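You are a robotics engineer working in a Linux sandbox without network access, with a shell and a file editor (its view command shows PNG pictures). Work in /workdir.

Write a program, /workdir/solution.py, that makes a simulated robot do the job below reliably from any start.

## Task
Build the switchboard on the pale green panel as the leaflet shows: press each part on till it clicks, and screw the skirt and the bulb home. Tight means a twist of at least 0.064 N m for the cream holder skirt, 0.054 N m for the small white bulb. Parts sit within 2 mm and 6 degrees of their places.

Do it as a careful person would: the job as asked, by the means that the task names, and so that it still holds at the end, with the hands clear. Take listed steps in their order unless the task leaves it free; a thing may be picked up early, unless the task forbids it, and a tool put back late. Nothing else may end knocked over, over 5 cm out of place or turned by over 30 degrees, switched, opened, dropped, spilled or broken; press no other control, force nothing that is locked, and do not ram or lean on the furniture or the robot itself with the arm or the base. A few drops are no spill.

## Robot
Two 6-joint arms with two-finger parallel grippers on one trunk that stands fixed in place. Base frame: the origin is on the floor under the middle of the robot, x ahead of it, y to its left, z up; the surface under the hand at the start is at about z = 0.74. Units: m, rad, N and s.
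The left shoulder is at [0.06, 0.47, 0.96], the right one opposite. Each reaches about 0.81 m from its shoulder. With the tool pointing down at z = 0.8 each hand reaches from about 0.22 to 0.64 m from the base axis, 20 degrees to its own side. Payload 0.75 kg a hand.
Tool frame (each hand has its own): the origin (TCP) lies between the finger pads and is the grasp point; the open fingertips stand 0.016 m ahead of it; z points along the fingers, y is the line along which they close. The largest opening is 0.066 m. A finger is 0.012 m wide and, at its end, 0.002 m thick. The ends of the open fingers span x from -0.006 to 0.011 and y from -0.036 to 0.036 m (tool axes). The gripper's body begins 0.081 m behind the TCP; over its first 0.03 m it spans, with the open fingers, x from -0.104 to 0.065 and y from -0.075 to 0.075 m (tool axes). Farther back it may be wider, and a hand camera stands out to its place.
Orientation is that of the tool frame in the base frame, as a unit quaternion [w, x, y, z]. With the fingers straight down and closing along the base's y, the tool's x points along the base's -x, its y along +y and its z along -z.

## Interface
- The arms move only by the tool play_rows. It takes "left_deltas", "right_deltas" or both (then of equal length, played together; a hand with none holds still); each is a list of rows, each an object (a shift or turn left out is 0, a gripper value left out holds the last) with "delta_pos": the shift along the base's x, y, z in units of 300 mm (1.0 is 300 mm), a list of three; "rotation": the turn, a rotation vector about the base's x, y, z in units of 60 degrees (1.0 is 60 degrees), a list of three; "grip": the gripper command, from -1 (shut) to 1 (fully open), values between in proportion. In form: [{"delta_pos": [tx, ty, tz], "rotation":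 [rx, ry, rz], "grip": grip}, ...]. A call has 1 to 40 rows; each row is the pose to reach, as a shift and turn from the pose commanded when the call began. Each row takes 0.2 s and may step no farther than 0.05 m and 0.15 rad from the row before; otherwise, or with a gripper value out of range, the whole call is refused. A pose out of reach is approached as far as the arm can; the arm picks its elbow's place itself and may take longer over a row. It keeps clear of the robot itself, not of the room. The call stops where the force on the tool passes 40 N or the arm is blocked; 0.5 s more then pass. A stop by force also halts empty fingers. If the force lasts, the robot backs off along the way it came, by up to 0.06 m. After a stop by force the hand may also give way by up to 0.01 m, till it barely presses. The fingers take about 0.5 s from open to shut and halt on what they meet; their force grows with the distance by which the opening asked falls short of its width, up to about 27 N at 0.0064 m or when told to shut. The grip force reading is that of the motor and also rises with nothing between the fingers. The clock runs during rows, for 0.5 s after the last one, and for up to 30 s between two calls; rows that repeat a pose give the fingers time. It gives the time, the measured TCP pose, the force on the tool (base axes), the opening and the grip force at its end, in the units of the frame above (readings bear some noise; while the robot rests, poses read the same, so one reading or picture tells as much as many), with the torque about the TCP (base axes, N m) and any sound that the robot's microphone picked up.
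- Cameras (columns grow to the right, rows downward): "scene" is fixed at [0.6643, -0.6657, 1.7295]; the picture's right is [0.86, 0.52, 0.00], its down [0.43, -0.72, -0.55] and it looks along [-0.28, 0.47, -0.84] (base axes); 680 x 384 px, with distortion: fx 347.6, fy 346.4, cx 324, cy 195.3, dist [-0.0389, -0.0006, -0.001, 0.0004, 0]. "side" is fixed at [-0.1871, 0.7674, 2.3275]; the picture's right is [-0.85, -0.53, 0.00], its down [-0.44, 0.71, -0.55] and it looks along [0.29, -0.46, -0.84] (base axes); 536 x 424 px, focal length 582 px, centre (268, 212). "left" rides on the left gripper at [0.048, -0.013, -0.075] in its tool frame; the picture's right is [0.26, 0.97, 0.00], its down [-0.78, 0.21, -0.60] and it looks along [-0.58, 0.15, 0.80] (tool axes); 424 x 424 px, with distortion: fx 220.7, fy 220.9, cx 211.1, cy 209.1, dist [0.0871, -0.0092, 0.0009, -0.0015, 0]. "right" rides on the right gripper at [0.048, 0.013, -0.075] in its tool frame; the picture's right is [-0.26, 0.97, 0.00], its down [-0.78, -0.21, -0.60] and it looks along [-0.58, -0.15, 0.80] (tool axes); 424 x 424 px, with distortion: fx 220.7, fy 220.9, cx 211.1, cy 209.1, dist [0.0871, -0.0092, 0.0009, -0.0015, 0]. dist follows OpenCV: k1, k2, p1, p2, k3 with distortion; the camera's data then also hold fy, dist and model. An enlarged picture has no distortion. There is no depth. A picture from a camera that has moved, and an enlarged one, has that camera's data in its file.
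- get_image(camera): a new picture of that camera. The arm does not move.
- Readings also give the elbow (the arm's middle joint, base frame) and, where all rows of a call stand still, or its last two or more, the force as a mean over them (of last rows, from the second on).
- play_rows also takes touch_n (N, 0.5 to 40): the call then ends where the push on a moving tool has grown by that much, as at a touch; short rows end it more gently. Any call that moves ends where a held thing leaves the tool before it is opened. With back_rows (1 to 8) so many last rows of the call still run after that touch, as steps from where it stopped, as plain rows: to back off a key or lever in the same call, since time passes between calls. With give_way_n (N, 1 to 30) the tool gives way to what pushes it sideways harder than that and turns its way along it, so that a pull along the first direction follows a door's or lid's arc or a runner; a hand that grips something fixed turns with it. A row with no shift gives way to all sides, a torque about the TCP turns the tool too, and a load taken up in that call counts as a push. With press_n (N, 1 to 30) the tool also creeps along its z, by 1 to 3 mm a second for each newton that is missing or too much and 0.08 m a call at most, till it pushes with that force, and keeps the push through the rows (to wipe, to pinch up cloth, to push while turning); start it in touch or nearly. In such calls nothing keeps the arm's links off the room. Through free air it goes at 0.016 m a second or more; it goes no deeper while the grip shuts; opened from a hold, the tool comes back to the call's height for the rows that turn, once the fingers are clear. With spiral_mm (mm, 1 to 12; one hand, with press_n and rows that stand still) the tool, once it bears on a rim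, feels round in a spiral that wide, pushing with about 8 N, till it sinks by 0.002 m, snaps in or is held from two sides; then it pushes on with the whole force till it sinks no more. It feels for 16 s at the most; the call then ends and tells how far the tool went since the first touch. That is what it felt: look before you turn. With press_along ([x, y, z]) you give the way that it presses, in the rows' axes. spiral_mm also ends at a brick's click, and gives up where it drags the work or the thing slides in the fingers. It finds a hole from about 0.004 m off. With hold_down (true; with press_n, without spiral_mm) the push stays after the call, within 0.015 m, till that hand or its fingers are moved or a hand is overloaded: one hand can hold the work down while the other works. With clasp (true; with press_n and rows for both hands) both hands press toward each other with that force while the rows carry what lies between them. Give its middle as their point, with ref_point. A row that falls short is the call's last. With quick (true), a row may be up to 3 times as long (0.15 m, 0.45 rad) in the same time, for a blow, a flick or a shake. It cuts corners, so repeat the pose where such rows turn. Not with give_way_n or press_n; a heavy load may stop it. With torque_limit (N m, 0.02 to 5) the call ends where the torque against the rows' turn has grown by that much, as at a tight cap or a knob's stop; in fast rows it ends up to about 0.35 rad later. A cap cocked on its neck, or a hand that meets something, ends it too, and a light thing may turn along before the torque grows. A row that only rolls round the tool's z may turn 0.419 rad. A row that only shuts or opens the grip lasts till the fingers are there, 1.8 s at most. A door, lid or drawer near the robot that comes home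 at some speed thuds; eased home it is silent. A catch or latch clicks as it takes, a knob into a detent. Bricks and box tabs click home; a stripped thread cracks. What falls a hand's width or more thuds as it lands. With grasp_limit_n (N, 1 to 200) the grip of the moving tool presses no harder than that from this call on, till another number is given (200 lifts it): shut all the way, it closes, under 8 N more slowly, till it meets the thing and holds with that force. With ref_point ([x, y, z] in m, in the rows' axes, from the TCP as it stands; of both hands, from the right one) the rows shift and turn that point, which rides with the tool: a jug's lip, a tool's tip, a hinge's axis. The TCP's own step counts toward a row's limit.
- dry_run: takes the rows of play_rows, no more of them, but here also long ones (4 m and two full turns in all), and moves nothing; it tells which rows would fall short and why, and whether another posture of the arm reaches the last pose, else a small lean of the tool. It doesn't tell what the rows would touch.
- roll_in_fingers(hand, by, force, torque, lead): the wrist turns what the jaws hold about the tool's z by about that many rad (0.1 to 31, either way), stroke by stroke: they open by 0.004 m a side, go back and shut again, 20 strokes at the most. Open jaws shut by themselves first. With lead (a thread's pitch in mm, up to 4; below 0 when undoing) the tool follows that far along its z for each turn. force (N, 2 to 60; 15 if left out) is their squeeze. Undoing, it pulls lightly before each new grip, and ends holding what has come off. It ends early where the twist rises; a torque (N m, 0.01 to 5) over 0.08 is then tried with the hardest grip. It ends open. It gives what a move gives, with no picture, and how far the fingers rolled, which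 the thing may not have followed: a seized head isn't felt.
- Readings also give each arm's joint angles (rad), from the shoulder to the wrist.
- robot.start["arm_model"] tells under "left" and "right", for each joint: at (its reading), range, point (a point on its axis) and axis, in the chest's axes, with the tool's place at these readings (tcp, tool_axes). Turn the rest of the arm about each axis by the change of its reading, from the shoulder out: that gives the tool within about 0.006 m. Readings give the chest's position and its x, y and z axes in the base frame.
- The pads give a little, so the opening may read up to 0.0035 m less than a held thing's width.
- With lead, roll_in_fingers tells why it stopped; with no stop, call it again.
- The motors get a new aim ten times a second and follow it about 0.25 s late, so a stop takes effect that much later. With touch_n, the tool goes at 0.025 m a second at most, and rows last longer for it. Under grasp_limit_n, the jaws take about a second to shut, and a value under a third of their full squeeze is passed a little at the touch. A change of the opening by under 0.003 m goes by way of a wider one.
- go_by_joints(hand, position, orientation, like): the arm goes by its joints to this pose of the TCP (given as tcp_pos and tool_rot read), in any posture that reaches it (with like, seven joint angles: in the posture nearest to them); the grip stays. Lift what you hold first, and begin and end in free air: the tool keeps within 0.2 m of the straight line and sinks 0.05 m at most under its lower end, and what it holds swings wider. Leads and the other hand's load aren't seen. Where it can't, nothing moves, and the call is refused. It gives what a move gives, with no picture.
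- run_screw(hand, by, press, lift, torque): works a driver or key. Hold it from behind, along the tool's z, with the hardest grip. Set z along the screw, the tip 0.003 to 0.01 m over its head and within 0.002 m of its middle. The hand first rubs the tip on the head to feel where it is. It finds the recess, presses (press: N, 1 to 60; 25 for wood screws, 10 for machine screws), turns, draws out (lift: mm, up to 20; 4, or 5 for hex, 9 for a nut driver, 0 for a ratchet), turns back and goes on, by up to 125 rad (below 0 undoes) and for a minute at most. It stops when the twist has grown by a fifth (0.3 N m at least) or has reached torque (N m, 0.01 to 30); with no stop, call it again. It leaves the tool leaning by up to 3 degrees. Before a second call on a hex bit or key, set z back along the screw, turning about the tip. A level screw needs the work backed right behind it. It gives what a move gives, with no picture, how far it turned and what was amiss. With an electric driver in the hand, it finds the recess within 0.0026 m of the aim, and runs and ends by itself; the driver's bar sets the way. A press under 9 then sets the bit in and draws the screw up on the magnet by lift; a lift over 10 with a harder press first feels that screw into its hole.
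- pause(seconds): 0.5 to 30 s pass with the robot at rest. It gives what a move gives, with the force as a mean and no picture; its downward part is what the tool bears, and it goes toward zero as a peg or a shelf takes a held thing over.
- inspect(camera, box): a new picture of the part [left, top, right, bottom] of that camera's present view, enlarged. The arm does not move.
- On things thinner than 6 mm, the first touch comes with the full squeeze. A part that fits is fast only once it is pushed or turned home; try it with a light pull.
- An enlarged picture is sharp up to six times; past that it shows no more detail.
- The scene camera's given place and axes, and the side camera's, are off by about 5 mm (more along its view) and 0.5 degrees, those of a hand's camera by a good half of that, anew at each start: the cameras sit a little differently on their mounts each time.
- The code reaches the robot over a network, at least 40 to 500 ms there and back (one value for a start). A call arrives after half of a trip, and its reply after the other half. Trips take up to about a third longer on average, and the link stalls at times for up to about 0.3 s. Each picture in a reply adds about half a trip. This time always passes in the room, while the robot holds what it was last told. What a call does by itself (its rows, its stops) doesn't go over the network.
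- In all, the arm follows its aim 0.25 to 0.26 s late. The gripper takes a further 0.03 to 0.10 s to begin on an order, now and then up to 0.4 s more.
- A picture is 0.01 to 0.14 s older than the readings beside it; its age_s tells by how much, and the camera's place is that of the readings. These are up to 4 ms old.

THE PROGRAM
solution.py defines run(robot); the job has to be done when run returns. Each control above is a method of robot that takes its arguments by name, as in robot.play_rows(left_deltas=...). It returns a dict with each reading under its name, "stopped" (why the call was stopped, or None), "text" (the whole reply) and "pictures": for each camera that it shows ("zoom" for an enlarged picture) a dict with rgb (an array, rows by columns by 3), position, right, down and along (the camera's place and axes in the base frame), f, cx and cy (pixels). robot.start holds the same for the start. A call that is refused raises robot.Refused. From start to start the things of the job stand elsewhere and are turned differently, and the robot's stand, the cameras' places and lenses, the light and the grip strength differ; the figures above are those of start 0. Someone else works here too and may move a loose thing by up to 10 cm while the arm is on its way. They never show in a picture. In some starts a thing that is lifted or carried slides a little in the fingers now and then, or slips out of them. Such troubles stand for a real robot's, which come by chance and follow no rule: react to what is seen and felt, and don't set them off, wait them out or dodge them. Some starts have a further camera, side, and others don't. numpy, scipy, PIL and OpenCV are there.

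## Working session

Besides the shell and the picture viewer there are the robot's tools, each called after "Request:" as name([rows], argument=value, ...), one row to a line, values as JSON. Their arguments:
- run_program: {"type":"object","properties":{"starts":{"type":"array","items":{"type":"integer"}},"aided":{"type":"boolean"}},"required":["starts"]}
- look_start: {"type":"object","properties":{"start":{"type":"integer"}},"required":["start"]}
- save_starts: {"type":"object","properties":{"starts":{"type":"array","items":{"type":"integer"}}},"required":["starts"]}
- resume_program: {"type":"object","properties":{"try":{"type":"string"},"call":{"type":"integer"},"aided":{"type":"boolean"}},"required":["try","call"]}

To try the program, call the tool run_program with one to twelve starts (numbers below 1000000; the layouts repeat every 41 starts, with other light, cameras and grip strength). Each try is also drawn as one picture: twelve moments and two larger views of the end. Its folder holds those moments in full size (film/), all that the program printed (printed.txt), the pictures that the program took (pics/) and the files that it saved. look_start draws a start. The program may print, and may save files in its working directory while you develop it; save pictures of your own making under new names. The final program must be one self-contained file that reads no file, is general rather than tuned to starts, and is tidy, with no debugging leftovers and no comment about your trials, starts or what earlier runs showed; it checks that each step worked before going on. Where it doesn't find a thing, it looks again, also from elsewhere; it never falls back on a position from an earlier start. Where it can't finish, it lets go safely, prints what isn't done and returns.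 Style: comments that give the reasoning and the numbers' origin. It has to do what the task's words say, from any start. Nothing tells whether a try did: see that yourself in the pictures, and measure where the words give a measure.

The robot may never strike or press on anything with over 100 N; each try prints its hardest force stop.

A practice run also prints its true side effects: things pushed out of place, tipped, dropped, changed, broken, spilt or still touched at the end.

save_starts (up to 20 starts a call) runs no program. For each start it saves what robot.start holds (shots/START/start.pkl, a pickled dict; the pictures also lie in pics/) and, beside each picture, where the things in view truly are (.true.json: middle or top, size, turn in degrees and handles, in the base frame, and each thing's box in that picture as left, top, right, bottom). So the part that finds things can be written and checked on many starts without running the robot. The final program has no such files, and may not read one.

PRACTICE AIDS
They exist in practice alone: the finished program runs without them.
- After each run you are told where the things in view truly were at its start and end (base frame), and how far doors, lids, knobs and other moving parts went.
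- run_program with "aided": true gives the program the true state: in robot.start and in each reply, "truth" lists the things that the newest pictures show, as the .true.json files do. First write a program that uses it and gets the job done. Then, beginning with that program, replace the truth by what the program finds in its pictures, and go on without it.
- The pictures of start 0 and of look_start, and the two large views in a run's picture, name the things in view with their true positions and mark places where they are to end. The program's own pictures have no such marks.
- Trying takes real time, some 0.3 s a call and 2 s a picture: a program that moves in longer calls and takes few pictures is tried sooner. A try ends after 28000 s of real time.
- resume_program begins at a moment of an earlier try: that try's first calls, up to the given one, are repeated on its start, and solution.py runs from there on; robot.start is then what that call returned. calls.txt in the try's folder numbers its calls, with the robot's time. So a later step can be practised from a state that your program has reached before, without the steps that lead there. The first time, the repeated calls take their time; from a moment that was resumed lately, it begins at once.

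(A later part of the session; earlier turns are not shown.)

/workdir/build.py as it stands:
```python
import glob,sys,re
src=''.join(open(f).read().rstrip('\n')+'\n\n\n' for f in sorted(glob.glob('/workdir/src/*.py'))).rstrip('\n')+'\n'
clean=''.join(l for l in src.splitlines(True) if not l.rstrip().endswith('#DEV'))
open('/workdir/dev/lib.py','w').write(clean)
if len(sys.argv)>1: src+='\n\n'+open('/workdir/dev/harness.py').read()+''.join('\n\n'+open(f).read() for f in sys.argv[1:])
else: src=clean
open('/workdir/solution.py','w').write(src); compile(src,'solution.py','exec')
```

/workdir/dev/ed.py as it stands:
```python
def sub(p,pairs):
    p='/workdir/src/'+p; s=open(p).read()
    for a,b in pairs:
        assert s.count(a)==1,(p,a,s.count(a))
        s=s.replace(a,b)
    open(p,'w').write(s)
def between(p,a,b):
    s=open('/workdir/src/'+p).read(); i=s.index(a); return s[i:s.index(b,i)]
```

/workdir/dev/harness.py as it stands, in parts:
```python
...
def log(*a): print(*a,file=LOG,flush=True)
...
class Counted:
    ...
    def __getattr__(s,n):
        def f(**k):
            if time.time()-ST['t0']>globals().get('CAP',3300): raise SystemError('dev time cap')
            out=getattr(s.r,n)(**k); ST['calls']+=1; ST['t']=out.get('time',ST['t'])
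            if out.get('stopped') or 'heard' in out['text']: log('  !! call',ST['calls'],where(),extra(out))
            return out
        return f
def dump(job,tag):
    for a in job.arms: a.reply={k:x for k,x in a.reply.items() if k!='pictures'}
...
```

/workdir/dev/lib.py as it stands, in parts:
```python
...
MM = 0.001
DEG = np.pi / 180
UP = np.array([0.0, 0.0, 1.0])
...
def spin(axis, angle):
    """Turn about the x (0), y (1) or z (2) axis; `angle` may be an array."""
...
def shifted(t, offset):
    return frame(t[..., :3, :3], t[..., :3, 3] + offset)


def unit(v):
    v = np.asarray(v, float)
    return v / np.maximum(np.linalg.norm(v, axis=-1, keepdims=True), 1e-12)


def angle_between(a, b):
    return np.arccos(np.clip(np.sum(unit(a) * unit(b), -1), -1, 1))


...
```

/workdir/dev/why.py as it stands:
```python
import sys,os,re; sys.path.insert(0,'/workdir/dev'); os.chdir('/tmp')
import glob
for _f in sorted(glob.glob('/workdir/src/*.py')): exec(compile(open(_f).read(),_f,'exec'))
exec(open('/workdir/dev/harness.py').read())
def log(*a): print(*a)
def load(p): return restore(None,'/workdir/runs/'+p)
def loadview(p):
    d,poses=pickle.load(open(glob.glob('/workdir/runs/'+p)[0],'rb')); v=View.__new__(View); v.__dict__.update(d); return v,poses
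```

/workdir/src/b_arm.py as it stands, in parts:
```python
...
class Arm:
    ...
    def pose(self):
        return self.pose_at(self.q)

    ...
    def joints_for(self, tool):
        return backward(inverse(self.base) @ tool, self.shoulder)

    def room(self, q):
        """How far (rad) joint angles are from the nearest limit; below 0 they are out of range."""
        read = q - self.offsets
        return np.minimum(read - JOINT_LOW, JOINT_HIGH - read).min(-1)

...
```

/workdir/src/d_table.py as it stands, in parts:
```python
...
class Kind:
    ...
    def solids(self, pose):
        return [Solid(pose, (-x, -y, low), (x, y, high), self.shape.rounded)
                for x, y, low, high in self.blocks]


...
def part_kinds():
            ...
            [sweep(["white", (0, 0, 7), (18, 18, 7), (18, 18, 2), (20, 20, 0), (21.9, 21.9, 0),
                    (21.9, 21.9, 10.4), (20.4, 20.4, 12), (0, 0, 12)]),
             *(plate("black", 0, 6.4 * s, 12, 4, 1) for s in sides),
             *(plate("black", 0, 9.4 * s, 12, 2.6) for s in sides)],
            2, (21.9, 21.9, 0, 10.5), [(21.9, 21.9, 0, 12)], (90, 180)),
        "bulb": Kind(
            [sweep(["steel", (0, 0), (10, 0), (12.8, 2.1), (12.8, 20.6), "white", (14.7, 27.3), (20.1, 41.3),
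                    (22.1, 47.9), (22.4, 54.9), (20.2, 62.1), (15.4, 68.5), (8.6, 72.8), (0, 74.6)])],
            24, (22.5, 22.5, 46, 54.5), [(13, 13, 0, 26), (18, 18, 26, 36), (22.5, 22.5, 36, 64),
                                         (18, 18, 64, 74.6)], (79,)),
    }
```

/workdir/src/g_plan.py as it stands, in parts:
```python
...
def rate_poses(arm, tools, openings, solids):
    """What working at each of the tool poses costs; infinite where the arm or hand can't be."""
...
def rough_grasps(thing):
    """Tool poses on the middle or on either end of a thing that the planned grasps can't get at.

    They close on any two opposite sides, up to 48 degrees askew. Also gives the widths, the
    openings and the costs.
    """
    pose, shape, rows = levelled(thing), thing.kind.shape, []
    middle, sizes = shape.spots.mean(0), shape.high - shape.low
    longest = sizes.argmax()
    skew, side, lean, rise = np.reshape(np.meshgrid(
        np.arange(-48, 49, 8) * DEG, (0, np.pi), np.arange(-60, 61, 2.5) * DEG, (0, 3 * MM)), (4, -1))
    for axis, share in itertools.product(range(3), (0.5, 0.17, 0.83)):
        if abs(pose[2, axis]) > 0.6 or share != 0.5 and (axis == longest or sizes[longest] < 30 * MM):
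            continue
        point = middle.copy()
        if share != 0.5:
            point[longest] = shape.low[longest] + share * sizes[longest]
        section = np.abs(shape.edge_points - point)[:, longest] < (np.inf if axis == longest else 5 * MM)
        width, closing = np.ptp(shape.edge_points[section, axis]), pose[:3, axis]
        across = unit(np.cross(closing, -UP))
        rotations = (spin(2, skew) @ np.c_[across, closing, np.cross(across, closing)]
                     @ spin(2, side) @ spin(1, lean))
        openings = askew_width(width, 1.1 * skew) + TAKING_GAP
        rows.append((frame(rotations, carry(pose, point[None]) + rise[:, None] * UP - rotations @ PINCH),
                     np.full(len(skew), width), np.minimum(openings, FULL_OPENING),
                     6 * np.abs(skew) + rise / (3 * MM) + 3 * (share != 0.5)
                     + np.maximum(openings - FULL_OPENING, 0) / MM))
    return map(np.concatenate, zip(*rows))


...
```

```bash
cd /workdir && cp -r src old/src_ctx11 && cat > /tmp/e.py <<'E'
exec(open('/workdir/dev/ed.py').read())
sub('g_plan.py',[("itertools.product(range(3), (0.5, 0.17, 0.83))","itertools.product(range(3), (0.5, 0.17, 0.83, 0.1, 0.9))"),
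("6 * np.abs(skew) + rise / (3 * MM) + 3 * (share != 0.5)","6 * np.abs(skew) + rise / (3 * MM) + 9 * abs(share - 0.5)")])
sub('d_table.py',[("""            24, (22.5, 22.5, 46, 54.5), [(13, 13, 0, 26), (18, 18, 26, 36), (22.5, 22.5, 36, 64),
                                         (18, 18, 64, 74.6)], (79,)),""","""            24, (22.5, 22.5, 46, 54.5),
            [(13, 13, 0, 22), (15.4, 15.4, 22, 29), (18, 18, 29, 36), (22.5, 22.5, 36, 64), (18, 18, 64, 74.6)],
            (79,)),""")])
E
python3 /tmp/e.py; cat > /tmp/w25.py <<'E'
exec(open('/workdir/dev/why.py').read())
job=load('026_start25/state_08.pkl')
t=[t for t in job.room.things if t.name=='bulb'][0]
tools,widths,openings,extra=rough_grasps(t)
for d in [(0,0),(2,0),(4,0),(6,0),(0,-5),(0,-10),(0,-20),(-3,0)]:
  t2=copy.copy(t); t2.pose=shifted(t.pose,np.r_[d,0]*MM); job.room.things=[x for x in job.room.things if x.name!='bulb']+[t2]
  tools,widths,openings,extra=rough_grasps(t2)
  for arm in job.arms:
    c=rate_poses(arm,tools,openings,job.room.solids(arm))+extra
    k=c.argmin(); print(d,arm.name,np.isfinite(c).sum(),c[k],extra[k],openings[k],angle_between(tools[k,:3,2],-UP)/DEG,arm.joints_for(tools[k]))
E
python3 /tmp/w25.py
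```

```text
(0, 0) right 0 inf 31.96111950871025 0.066 60.00000000000001 [ 0.93  1.49  0.2  -1.01  1.68  1.76]
(0, 0) left 1 13.78591174314649 7.9510321638291135 0.04880270905253743 45.00000000000001 [-0.71  1.16  0.82  0.29  0.41 -0.38]
(2, 0) right 0 inf 31.96111950871025 0.066 60.00000000000001 [ 0.93  1.49  0.2  -1.01  1.68  1.76]
(2, 0) left 1 13.867782734891662 7.9510321638291135 0.04880270905253743 45.00000000000001 [-0.71  1.17  0.8   0.28  0.41 -0.37]
(4, 0) right 0 inf 31.96111950871025 0.066 60.00000000000001 [ 0.93  1.49  0.2  -1.02  1.68  1.76]
(4, 0) left 1 13.951999998068349 7.9510321638291135 0.04880270905253743 45.00000000000001 [-0.71  1.18  0.78  0.27  0.42 -0.36]
(6, 0) right 0 inf 31.96111950871025 0.066 60.00000000000001 [ 0.92  1.49  0.2  -1.02  1.67  1.76]
(6, 0) left 1 13.738418686096018 7.9510321638291135 0.04880270905253743 45.00000000000001 [-0.71  1.18  0.76  0.26  0.43 -0.35]
(0, -5) right 0 inf 31.96111950871025 0.066 60.00000000000001 [ 0.93  1.49  0.2  -1.02  1.67  1.76]
(0, -5) left 1 13.953134426334262 7.9510321638291135 0.04880270905253743 45.00000000000001 [-0.72  1.18  0.78  0.29  0.43 -0.38]
(0, -10) right 0 inf 31.96111950871025 0.066 60.00000000000001 [ 0.92  1.49  0.2  -1.02  1.67  1.76]
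(0, -10) left 0 inf 31.96111950871025 0.066 60.00000000000001 [-0.61  1.22  0.81 -1.17  0.2   1.27]
(0, -20) right 0 inf 31.96111950871025 0.066 60.00000000000001 [ 0.92  1.5   0.2  -1.02  1.66  1.76]
(0, -20) left 0 inf 31.96111950871025 0.066 60.00000000000001 [-0.63  1.25  0.74 -1.    0.21  1.09]
(-3, 0) right 0 inf 31.96111950871025 0.066 60.00000000000001 [ 0.93  1.49  0.2  -1.01  1.68  1.77]
(-3, 0) left 6 12.785580914571213 7.113274122871834 0.04416258413836702 45.00000000000001 [-0.75  1.17  0.78  0.52  0.49 -0.72]
```

```bash
cd /workdir && cat > /tmp/e.py <<'E'
exec(open('/workdir/dev/ed.py').read())
sub('g_plan.py',[("""    for axis, share in itertools.product(range(3), (0.5, 0.17, 0.83, 0.1, 0.9)):
        if abs(pose[2, axis]) > 0.6 or share != 0.5 and (axis == longest or sizes[longest] < 30 * MM):
            continue
""","""    sides = [(axis, 0) for axis in range(3)] + [(0, roll * DEG) for roll in (-24, -12, 12, 24) * shape.rounded]
    for (axis, roll), share in itertools.product(sides, (0.5, 0.17, 0.83, 0.1, 0.9)):
        closing = pose[:3, :3] @ spin(2, roll)[:, axis]
        if abs(closing[2]) > 0.6 or share != 0.5 and (axis == longest or sizes[longest] < 30 * MM):
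            continue
"""),
("""        width, closing = np.ptp(shape.edge_points[section, axis]), pose[:3, axis]
        across = unit(np.cross(closing, -UP))
""","""        width, across = np.ptp(shape.edge_points[section, axis]), unit(np.cross(closing, -UP))
""")])
E
python3 /tmp/e.py; grep -n "rounded" src/d_shapes.py; time python3 /tmp/w25.py
```

```text
17:    loops, colours, rounded = [], [], False
22:        rounded = len(ring) == 2
24:        outline = (np.c_[np.cos(angles), np.sin(angles)] * 1.004 if rounded
28:    return loft(loops), colours[1:], rounded
61:        self.rounded = sweeps[0][2]
72:        for faces, colours, rounded in self.sweeps:
81:                edges.append((a, d, here, beside, 0.4 * (not rounded and here @ beside < 0.85)))
123:    def __init__(self, pose, low, high, rounded=False):
126:        self.half, self.rounded = (high - low) / 2, rounded
131:        if self.rounded:
(0, 0) right 0 inf 31.96111950871025 0.066 60.00000000000001 [ 0.93  1.49  0.2  -1.01  1.68  1.76]
(0, 0) left 45 9.135272307625222 1.8377580409572782 0.05526676398680448 53.343805416026115 [-0.67  1.19  0.79  0.16  0.24 -0.67]
(2, 0) right 0 inf 31.96111950871025 0.066 60.00000000000001 [ 0.93  1.49  0.2  -1.01  1.68  1.76]
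(2, 0) left 41 10.116822581688051 5.275516081914557 0.040819562840000684 43.62044488067886 [-0.71  1.18  0.76  0.22  0.45 -0.58]
(4, 0) right 0 inf 31.96111950871025 0.066 60.00000000000001 [ 0.93  1.49  0.2  -1.02  1.68  1.76]
(4, 0) left 35 10.642891439856035 4.645516081914556 0.040819562840000684 46.028414048460455 [-0.71  1.19  0.77  0.29  0.41 -0.64]
(6, 0) right 0 inf 31.96111950871025 0.066 60.00000000000001 [ 0.92  1.49  0.2  -1.02  1.67  1.76]
(6, 0) left 33 10.598754418960795 4.6 0.036702399999999996 44.64362935431471 [-0.7   1.18  0.77  0.18  0.43 -0.79]
(0, -5) right 0 inf 31.96111950871025 0.066 60.00000000000001 [ 0.93  1.49  0.2  -1.02  1.67  1.76]
(0, -5) left 25 10.642200301543271 4.645516081914556 0.040819562840000684 46.028414048460455 [-0.72  1.19  0.77  0.3   0.41 -0.66]
(0, -10) right 0 inf 31.96111950871025 0.066 60.00000000000001 [ 0.92  1.49  0.2  -1.02  1.67  1.76]
(0, -10) left 11 12.234488396715658 6.275516081914557 0.040819562840000684 46.028414048460455 [-0.73  1.19  0.77  0.32  0.41 -0.69]
(0, -20) right 0 inf 31.96111950871025 0.066 60.00000000000001 [ 0.92  1.5   0.2  -1.02  1.66  1.76]
(0, -20) left 0 inf 31.96111950871025 0.066 60.00000000000001 [-0.63  1.25  0.74 -1.    0.21  1.09]
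(-3, 0) right 0 inf 31.96111950871025 0.066 60.00000000000001 [ 0.93  1.49  0.2  -1.01  1.68  1.77]
(-3, 0) left 66 8.183792677526606 1.6755160819145565 0.058304417196149594 55.72334912824269 [-0.71  1.19  0.83  0.82  0.24 -1.16]
real	0m3.292s
user	0m3.294s
sys	0m0.188s
```

```bash
cd /workdir && ls shots/25/pics | head; python3 - <<'E'
import json,glob
for f in sorted(glob.glob('/workdir/shots/*/pics/*right*.true.json'))[:41]:
    d=json.load(open(f))
    L=d if isinstance(d,list) else d.get('things',d)
    for t in L:
        if any(k in str(t) for k in ('bulb','skirt','holder')): print(f,t); break
    else: continue
    break
E
cat dev/m_job.py dev/cfg.py; cat src/i_sight.py
```

```text
000_left.json
000_left.png
000_left.true.json
000_right.json
000_right.png
000_right.true.json
000_scene.json
000_scene.png
000_scene.true.json
000_side.json
/workdir/shots/13/pics/000_right.true.json {'name': 'lamp holder base', 'centre': [0.3, -0.259, 0.765], 'size': [0.053, 0.053, 0.038], 'yaw': -178.0, 'tilt': 15, 'foot_top_z': [0.739, 0.79], 'box': [231, -7, 280, 38]}
def run(robot):
    import resource
    robot=Counted(robot); failed=[]
    try:
        if RESUME: job=restore(robot,'/workdir/runs/'+RESUME)
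        else:
            job=Job(robot); job.prepare()
        for k in SUB:
            step=STEPS[k]
            if any(STEPS[j].seat==step.seat for j in failed): continue
            dump(job,'%02d'%k); log('=====',k,tuple(step[:2]))
            try: job.do_step(step)
            except Trouble as e:
                log('STEP FAILED',e); failed.append(k); job.due-=job.loose_catches; job.stand_clear()
                if job.hold or len(failed)>2: raise
        dump(job,'end'); job.stand_clear(); print('DONE',failed,job.doubts); log('DONE',failed,job.doubts)
    except Exception as e:
        log(traceback.format_exc()); print('FAILED',failed,repr(e)[:100])
    log('cpu %.0f real %.0f rss %.0f'%(time.process_time(),time.time()-ST['t0'],resource.getrusage(0).ru_maxrss/1e3))
RESUME=None; SUB=(8,9,14,16,18); CAP=1900
# ---------------------------------------------------------------------------------------------
# Seeing from close by
# ---------------------------------------------------------------------------------------------

class Hold:
    """A thing in a hand. `grasp` is the tool's pose in the thing's frame."""

    def __init__(self, arm, thing, grasp, width):
        self.arm, self.thing, self.grasp, self.width = arm, thing, grasp, width
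        self.share, self.failures = 0.0, 0

    @property
    def pose(self):
        return self.arm.pose @ inverse(self.grasp)

    @property
    def spots(self):
        """Points on the thing, in the tool frame."""
        return carry(inverse(self.grasp), self.thing.kind.shape.spots)

    @property
    def foot(self):
        """The middle of the thing's bottom, in the tool frame."""
        return inverse(self.grasp)[:3, 3]

    def height(self, seat):
        return (self.pose - seat)[2, 3]

    @property
    def filled(self):
        """Whether the fingers are shut on anything; the thinnest part is 12 mm thick."""
        return self.arm.grip == -1 and self.arm.width > 5 * MM

    @property
    def firm(self):
        """Whether they hold it as planned. The pads give, so the opening reads up to 3.5 mm less."""
        return self.filled and self.width - 5 * MM < self.arm.width < self.width + 2.5 * MM


def rim(kind, at):
    """A seat's rim, which leaves its part 0.2 mm of play, and the dot in its middle."""
    half = kind.blocks[0, :1 if kind.shape.rounded else 2] / MM
    return [sweep(["green", (*half + 2.4, 0), (*half + 2.4, 4.2), (*half + 2.2, 4.2), (*half + 0.2, 2),
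                   (*half + 0.2, 0)], at), plate("black", *at, 0, 4)]


def best_fit(shape, starts, view, doubt, screens, blurs):
    """The best of the fits from several starting poses, of which the first is the expected one."""
    view.doubt, fits = 0.05 * MM, []
    for start in starts:
        pose, share = fit(shape, start, [view], doubt, [screens], blurs, starts[0])
        fits.append((shifted(pose, view.shift), share))
    return max(fits, key=lambda entry: entry[1])


def around(pose, reach):
    """The pose, and four more that are shifted from it along the diagonals."""
    return shifted(pose, np.r_[[[0, 0, 0]], square(0, reach, reach)])


class Sight(Eyes):
    """Measures parts and seats with the camera of the hand that works on them."""

    def see_lying(self, arm, thing, pose):
        """The pose of a thing under the hand, as this hand's camera has it from here."""
        shape = thing.kind.shape
        view = arm.look(carry(pose, shape.corners), 1.2 + 15 * MM / shape.radius)
        seen, share = best_fit(shape, around(pose, 3 * MM), view, lying_doubt(4, 1.5, 1.5, 4),
                               np.vstack([view.screens, self.room.screens()]), (2.5, 2, 1.5, 1, 0.7, 0.5, 0.35))
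        show('lying', view, [(shape, seen)], 'share %.2f' % share, (seen - pose)[:3, 3] * 1e3)  #DEV
        if share < 0.3:
            raise Trouble(f"the {thing.name} is not where it was")
        return seen

    def see_held(self, hold, view=None):
        """Bring the grasp up to date from the hand's camera."""
        shape = hold.thing.kind.shape
        view = view or hold.arm.look(carry(hold.pose, shape.corners), 1.2 + 8 * MM / shape.radius)

        def search(shifts, turns, spread):
            """Fit from each shift (mm) with each turn (degrees) of the part about the pinch."""
            axes = np.kron(np.eye(2), view.tool[:3, :3]) * spread * np.repeat([MM, DEG], 3)
            moves = frame(turn(np.array(turns) * DEG)[:, None], PINCH + np.array(shifts) * MM).reshape(-1, 4, 4)
            starts = view.tool @ moves @ frame(position=-PINCH) @ inverse(hold.grasp)
            return best_fit(shape, starts, view, axes @ axes.T, view.screens, (2, 1.5, 1, 0.7, 0.5, 0.35, 0.25))

        # Between the fingers a part slides along their faces and swivels about their line.
        seen, share = search(np.r_[[[0, 0, 0]], np.diag([3, 2, 3]), -np.diag([3, 2, 3])], [(0, 0, 0)],
                             (2.5, 1, 2.5, 2, 6, 2))
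        if share < max(0.45, 0.8 * hold.share):
            swivels = (0, -14, 14, -28, 28)
            if hold.thing.name == "bulb":
                # A globe can turn every way.
                far = search([(0, 0, 0)], list(itertools.product(swivels[:3], swivels, swivels[:3])),
                             (5, 3, 5, 15, 20, 15))
            else:
                far = search(list(itertools.product((0, -4, 4, -8, 8), (0,), (0, -4, 4, 8))),
                             [(0, swivel, 0) for swivel in swivels], (7, 1, 7, 2, 20, 2))
            log('    wide %.2f -> %.2f' % (share, far[1]))  #DEV
            if far[1] > share + 0.08:
                seen, share = far
        show('held', view, [(shape, seen)], 'share %.2f w %.1f' % (share, hold.arm.width * 1e3), change(inverse(hold.grasp), inverse(view.tool) @ seen, shape))  #DEV
        if share < 0.3:
            raise Trouble(f"the {hold.thing.name} is not in the fingers as it should be")
        hold.grasp, hold.share = inverse(seen) @ view.tool, share

    def panel_shape(self, point, reach, without=None):
        """The rims, dots and seated parts round a point, in the panel's frame."""
        to_panel, sweeps = inverse(self.room.panel), []
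        local = carry(to_panel, point[None])[0]
        for name, seat, height, *_ in STEPS:
            if height == 0 and np.linalg.norm(np.array(SEATS[seat]) * MM - local[:2]) < reach:
                sweeps += rim(self.kinds[name], SEATS[seat])
        for thing in self.room.things:
            place = (to_panel @ thing.pose)[:3, 3]
            if thing.seated and thing is not without and np.linalg.norm((place - local)[:2]) < reach:
                sweeps += [(faces + place, *rest) for faces, *rest in thing.kind.shape.sweeps]
        return Shape(*sweeps)

    def see_panel(self, view, point, thing, pose):
        """The motion from where the panel is thought to be to where this view has it.

        The thing at the given pose hides some of it.
        """
        panel, shape = self.room.panel, self.panel_shape(point, 85 * MM, thing)
        screens = np.vstack([view.screens, carry_faces(pose, thing.kind.shape.faces)])
        seen, share = best_fit(shape, around(panel, 1.8 * MM), view, lying_doubt(3, 1.5, 0.7, 1), screens,
                               (2, 1.4, 1, 0.7, 0.5, 0.35))
        motion = seen @ inverse(panel)
        show('panel', view, [(shape, seen)], 'share %.2f' % share, (carry(motion, point[None])[0] - point) * 1e3, turn_vector(motion[:3, :3]) / DEG, screens=screens)  #DEV
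        if share < 0.3:
            raise Trouble("the seat is not to be made out")
        return motion

    def see_both(self, hold, seat):
        """The grasp and the seat from one picture, so that the arm's own errors drop out."""
        shape, point = hold.thing.kind.shape, seat[:3, 3]
        rims = square(point, *[shape.radius + 15 * MM] * 2)
        view = hold.arm.look(np.vstack([carry(hold.pose, shape.corners), rims]), 1.1)
        self.see_held(hold, view)
        return self.see_panel(view, point, hold.thing, view.tool @ inverse(hold.grasp)) @ seat

    def see_seated(self, arm, thing, seat):
        """The seat as this hand has it from here, and the thing's pose counted from that."""
        shape, point = thing.kind.shape, seat[:3, 3]
        rims = square(np.r_[point[:2], PANEL_Z], *[shape.radius + 15 * MM] * 2)
        view = arm.look(np.vstack([carry(thing.pose, shape.corners), rims]), 1.1)
        motion = self.see_panel(view, point, thing, thing.pose)
        starts = shifted(motion @ thing.pose, np.array([0, -3, 3, 6])[:, None] * MM * UP)
        screens = np.vstack([view.screens, carry_faces(motion, self.room.screens(thing))])
        seen, share = best_fit(shape, starts, view, lying_doubt(0.7, 4, 3, 2), screens, (2, 1.4, 1, 0.7, 0.5, 0.35))
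        show('seated', view, [(shape, seen)], 'share %.2f' % share, (inverse(motion @ seat) @ seen)[:3, 3] * 1e3, turn_vector((inverse(motion @ seat) @ seen)[:3, :3]) / DEG, screens=screens)  #DEV
        # What has clicked may be hidden by now, but can't be far from its place.
        if thing.clicked and (share < 0.45 or self.room.is_covered(thing)):
            seen = motion @ thing.pose
        elif share < 0.25:
            raise Missing(thing)
        return motion @ seat, inverse(motion @ seat) @ seen

    def find_panel_again(self):
        """Measure the whole panel anew, in case the board has been pushed."""
        panel, middle = self.room.panel, carry(self.room.panel, DOTS).mean(0)
        view = self.view_of(self.nearest_arm(middle), middle, 0.14, (0.26, 0.32))
        if view:
            shape = self.panel_shape(middle, 0.3)
            starts = np.r_[around(panel, 4 * MM), around(panel, 9 * MM)[1:]]
            seen, share = best_fit(shape, starts, view, lying_doubt(10, 0.5, 0.1, 3), view.screens,
                                   (4, 3, 2, 1.4, 1, 0.7, 0.5))
            show('again', view, [(shape, seen)], 'share %.2f' % share, (seen - panel)[:3, 3] * 1e3)  #DEV
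            if share > 0.35:
                self.room.move_panel(seen @ inverse(panel), middle)
```

```bash
cd /workdir && python3 - <<'E'
p='/workdir/dev/harness.py'; s=open(p).read()
s=s.replace("""            return out
        return f
def dump""","""            if n=='inspect' and out.get('truth'):
                T=[t for t in out['truth'] if any(k in t['name'] for k in ('bulb','skirt','holder'))]
                if ST.get('screw'): log('      TRUTH',' | '.join('%s z%.1f..%.1f yaw %s tilt %s'%(t['name'].split()[-1],*np.array(t.get('foot_top_z',[0,0]))*1e3,t.get('yaw'),t.get('tilt')) for t in T))
            return out
        return f
def dump""")
open(p,'w').write(s)
p='/workdir/dev/m_job.py'; s=open(p).read()
s=s.replace("dump(job,'%02d'%k);","dump(job,'%02d'%k); ST['screw']=k in(16,18);")
open(p,'w').write(s)
E
echo "RESUME=None; SUB=range(19); CAP=3000" > dev/cfg.py; python3 build.py dev/cfg.py dev/m_job.py
```

```text
(no output)
```

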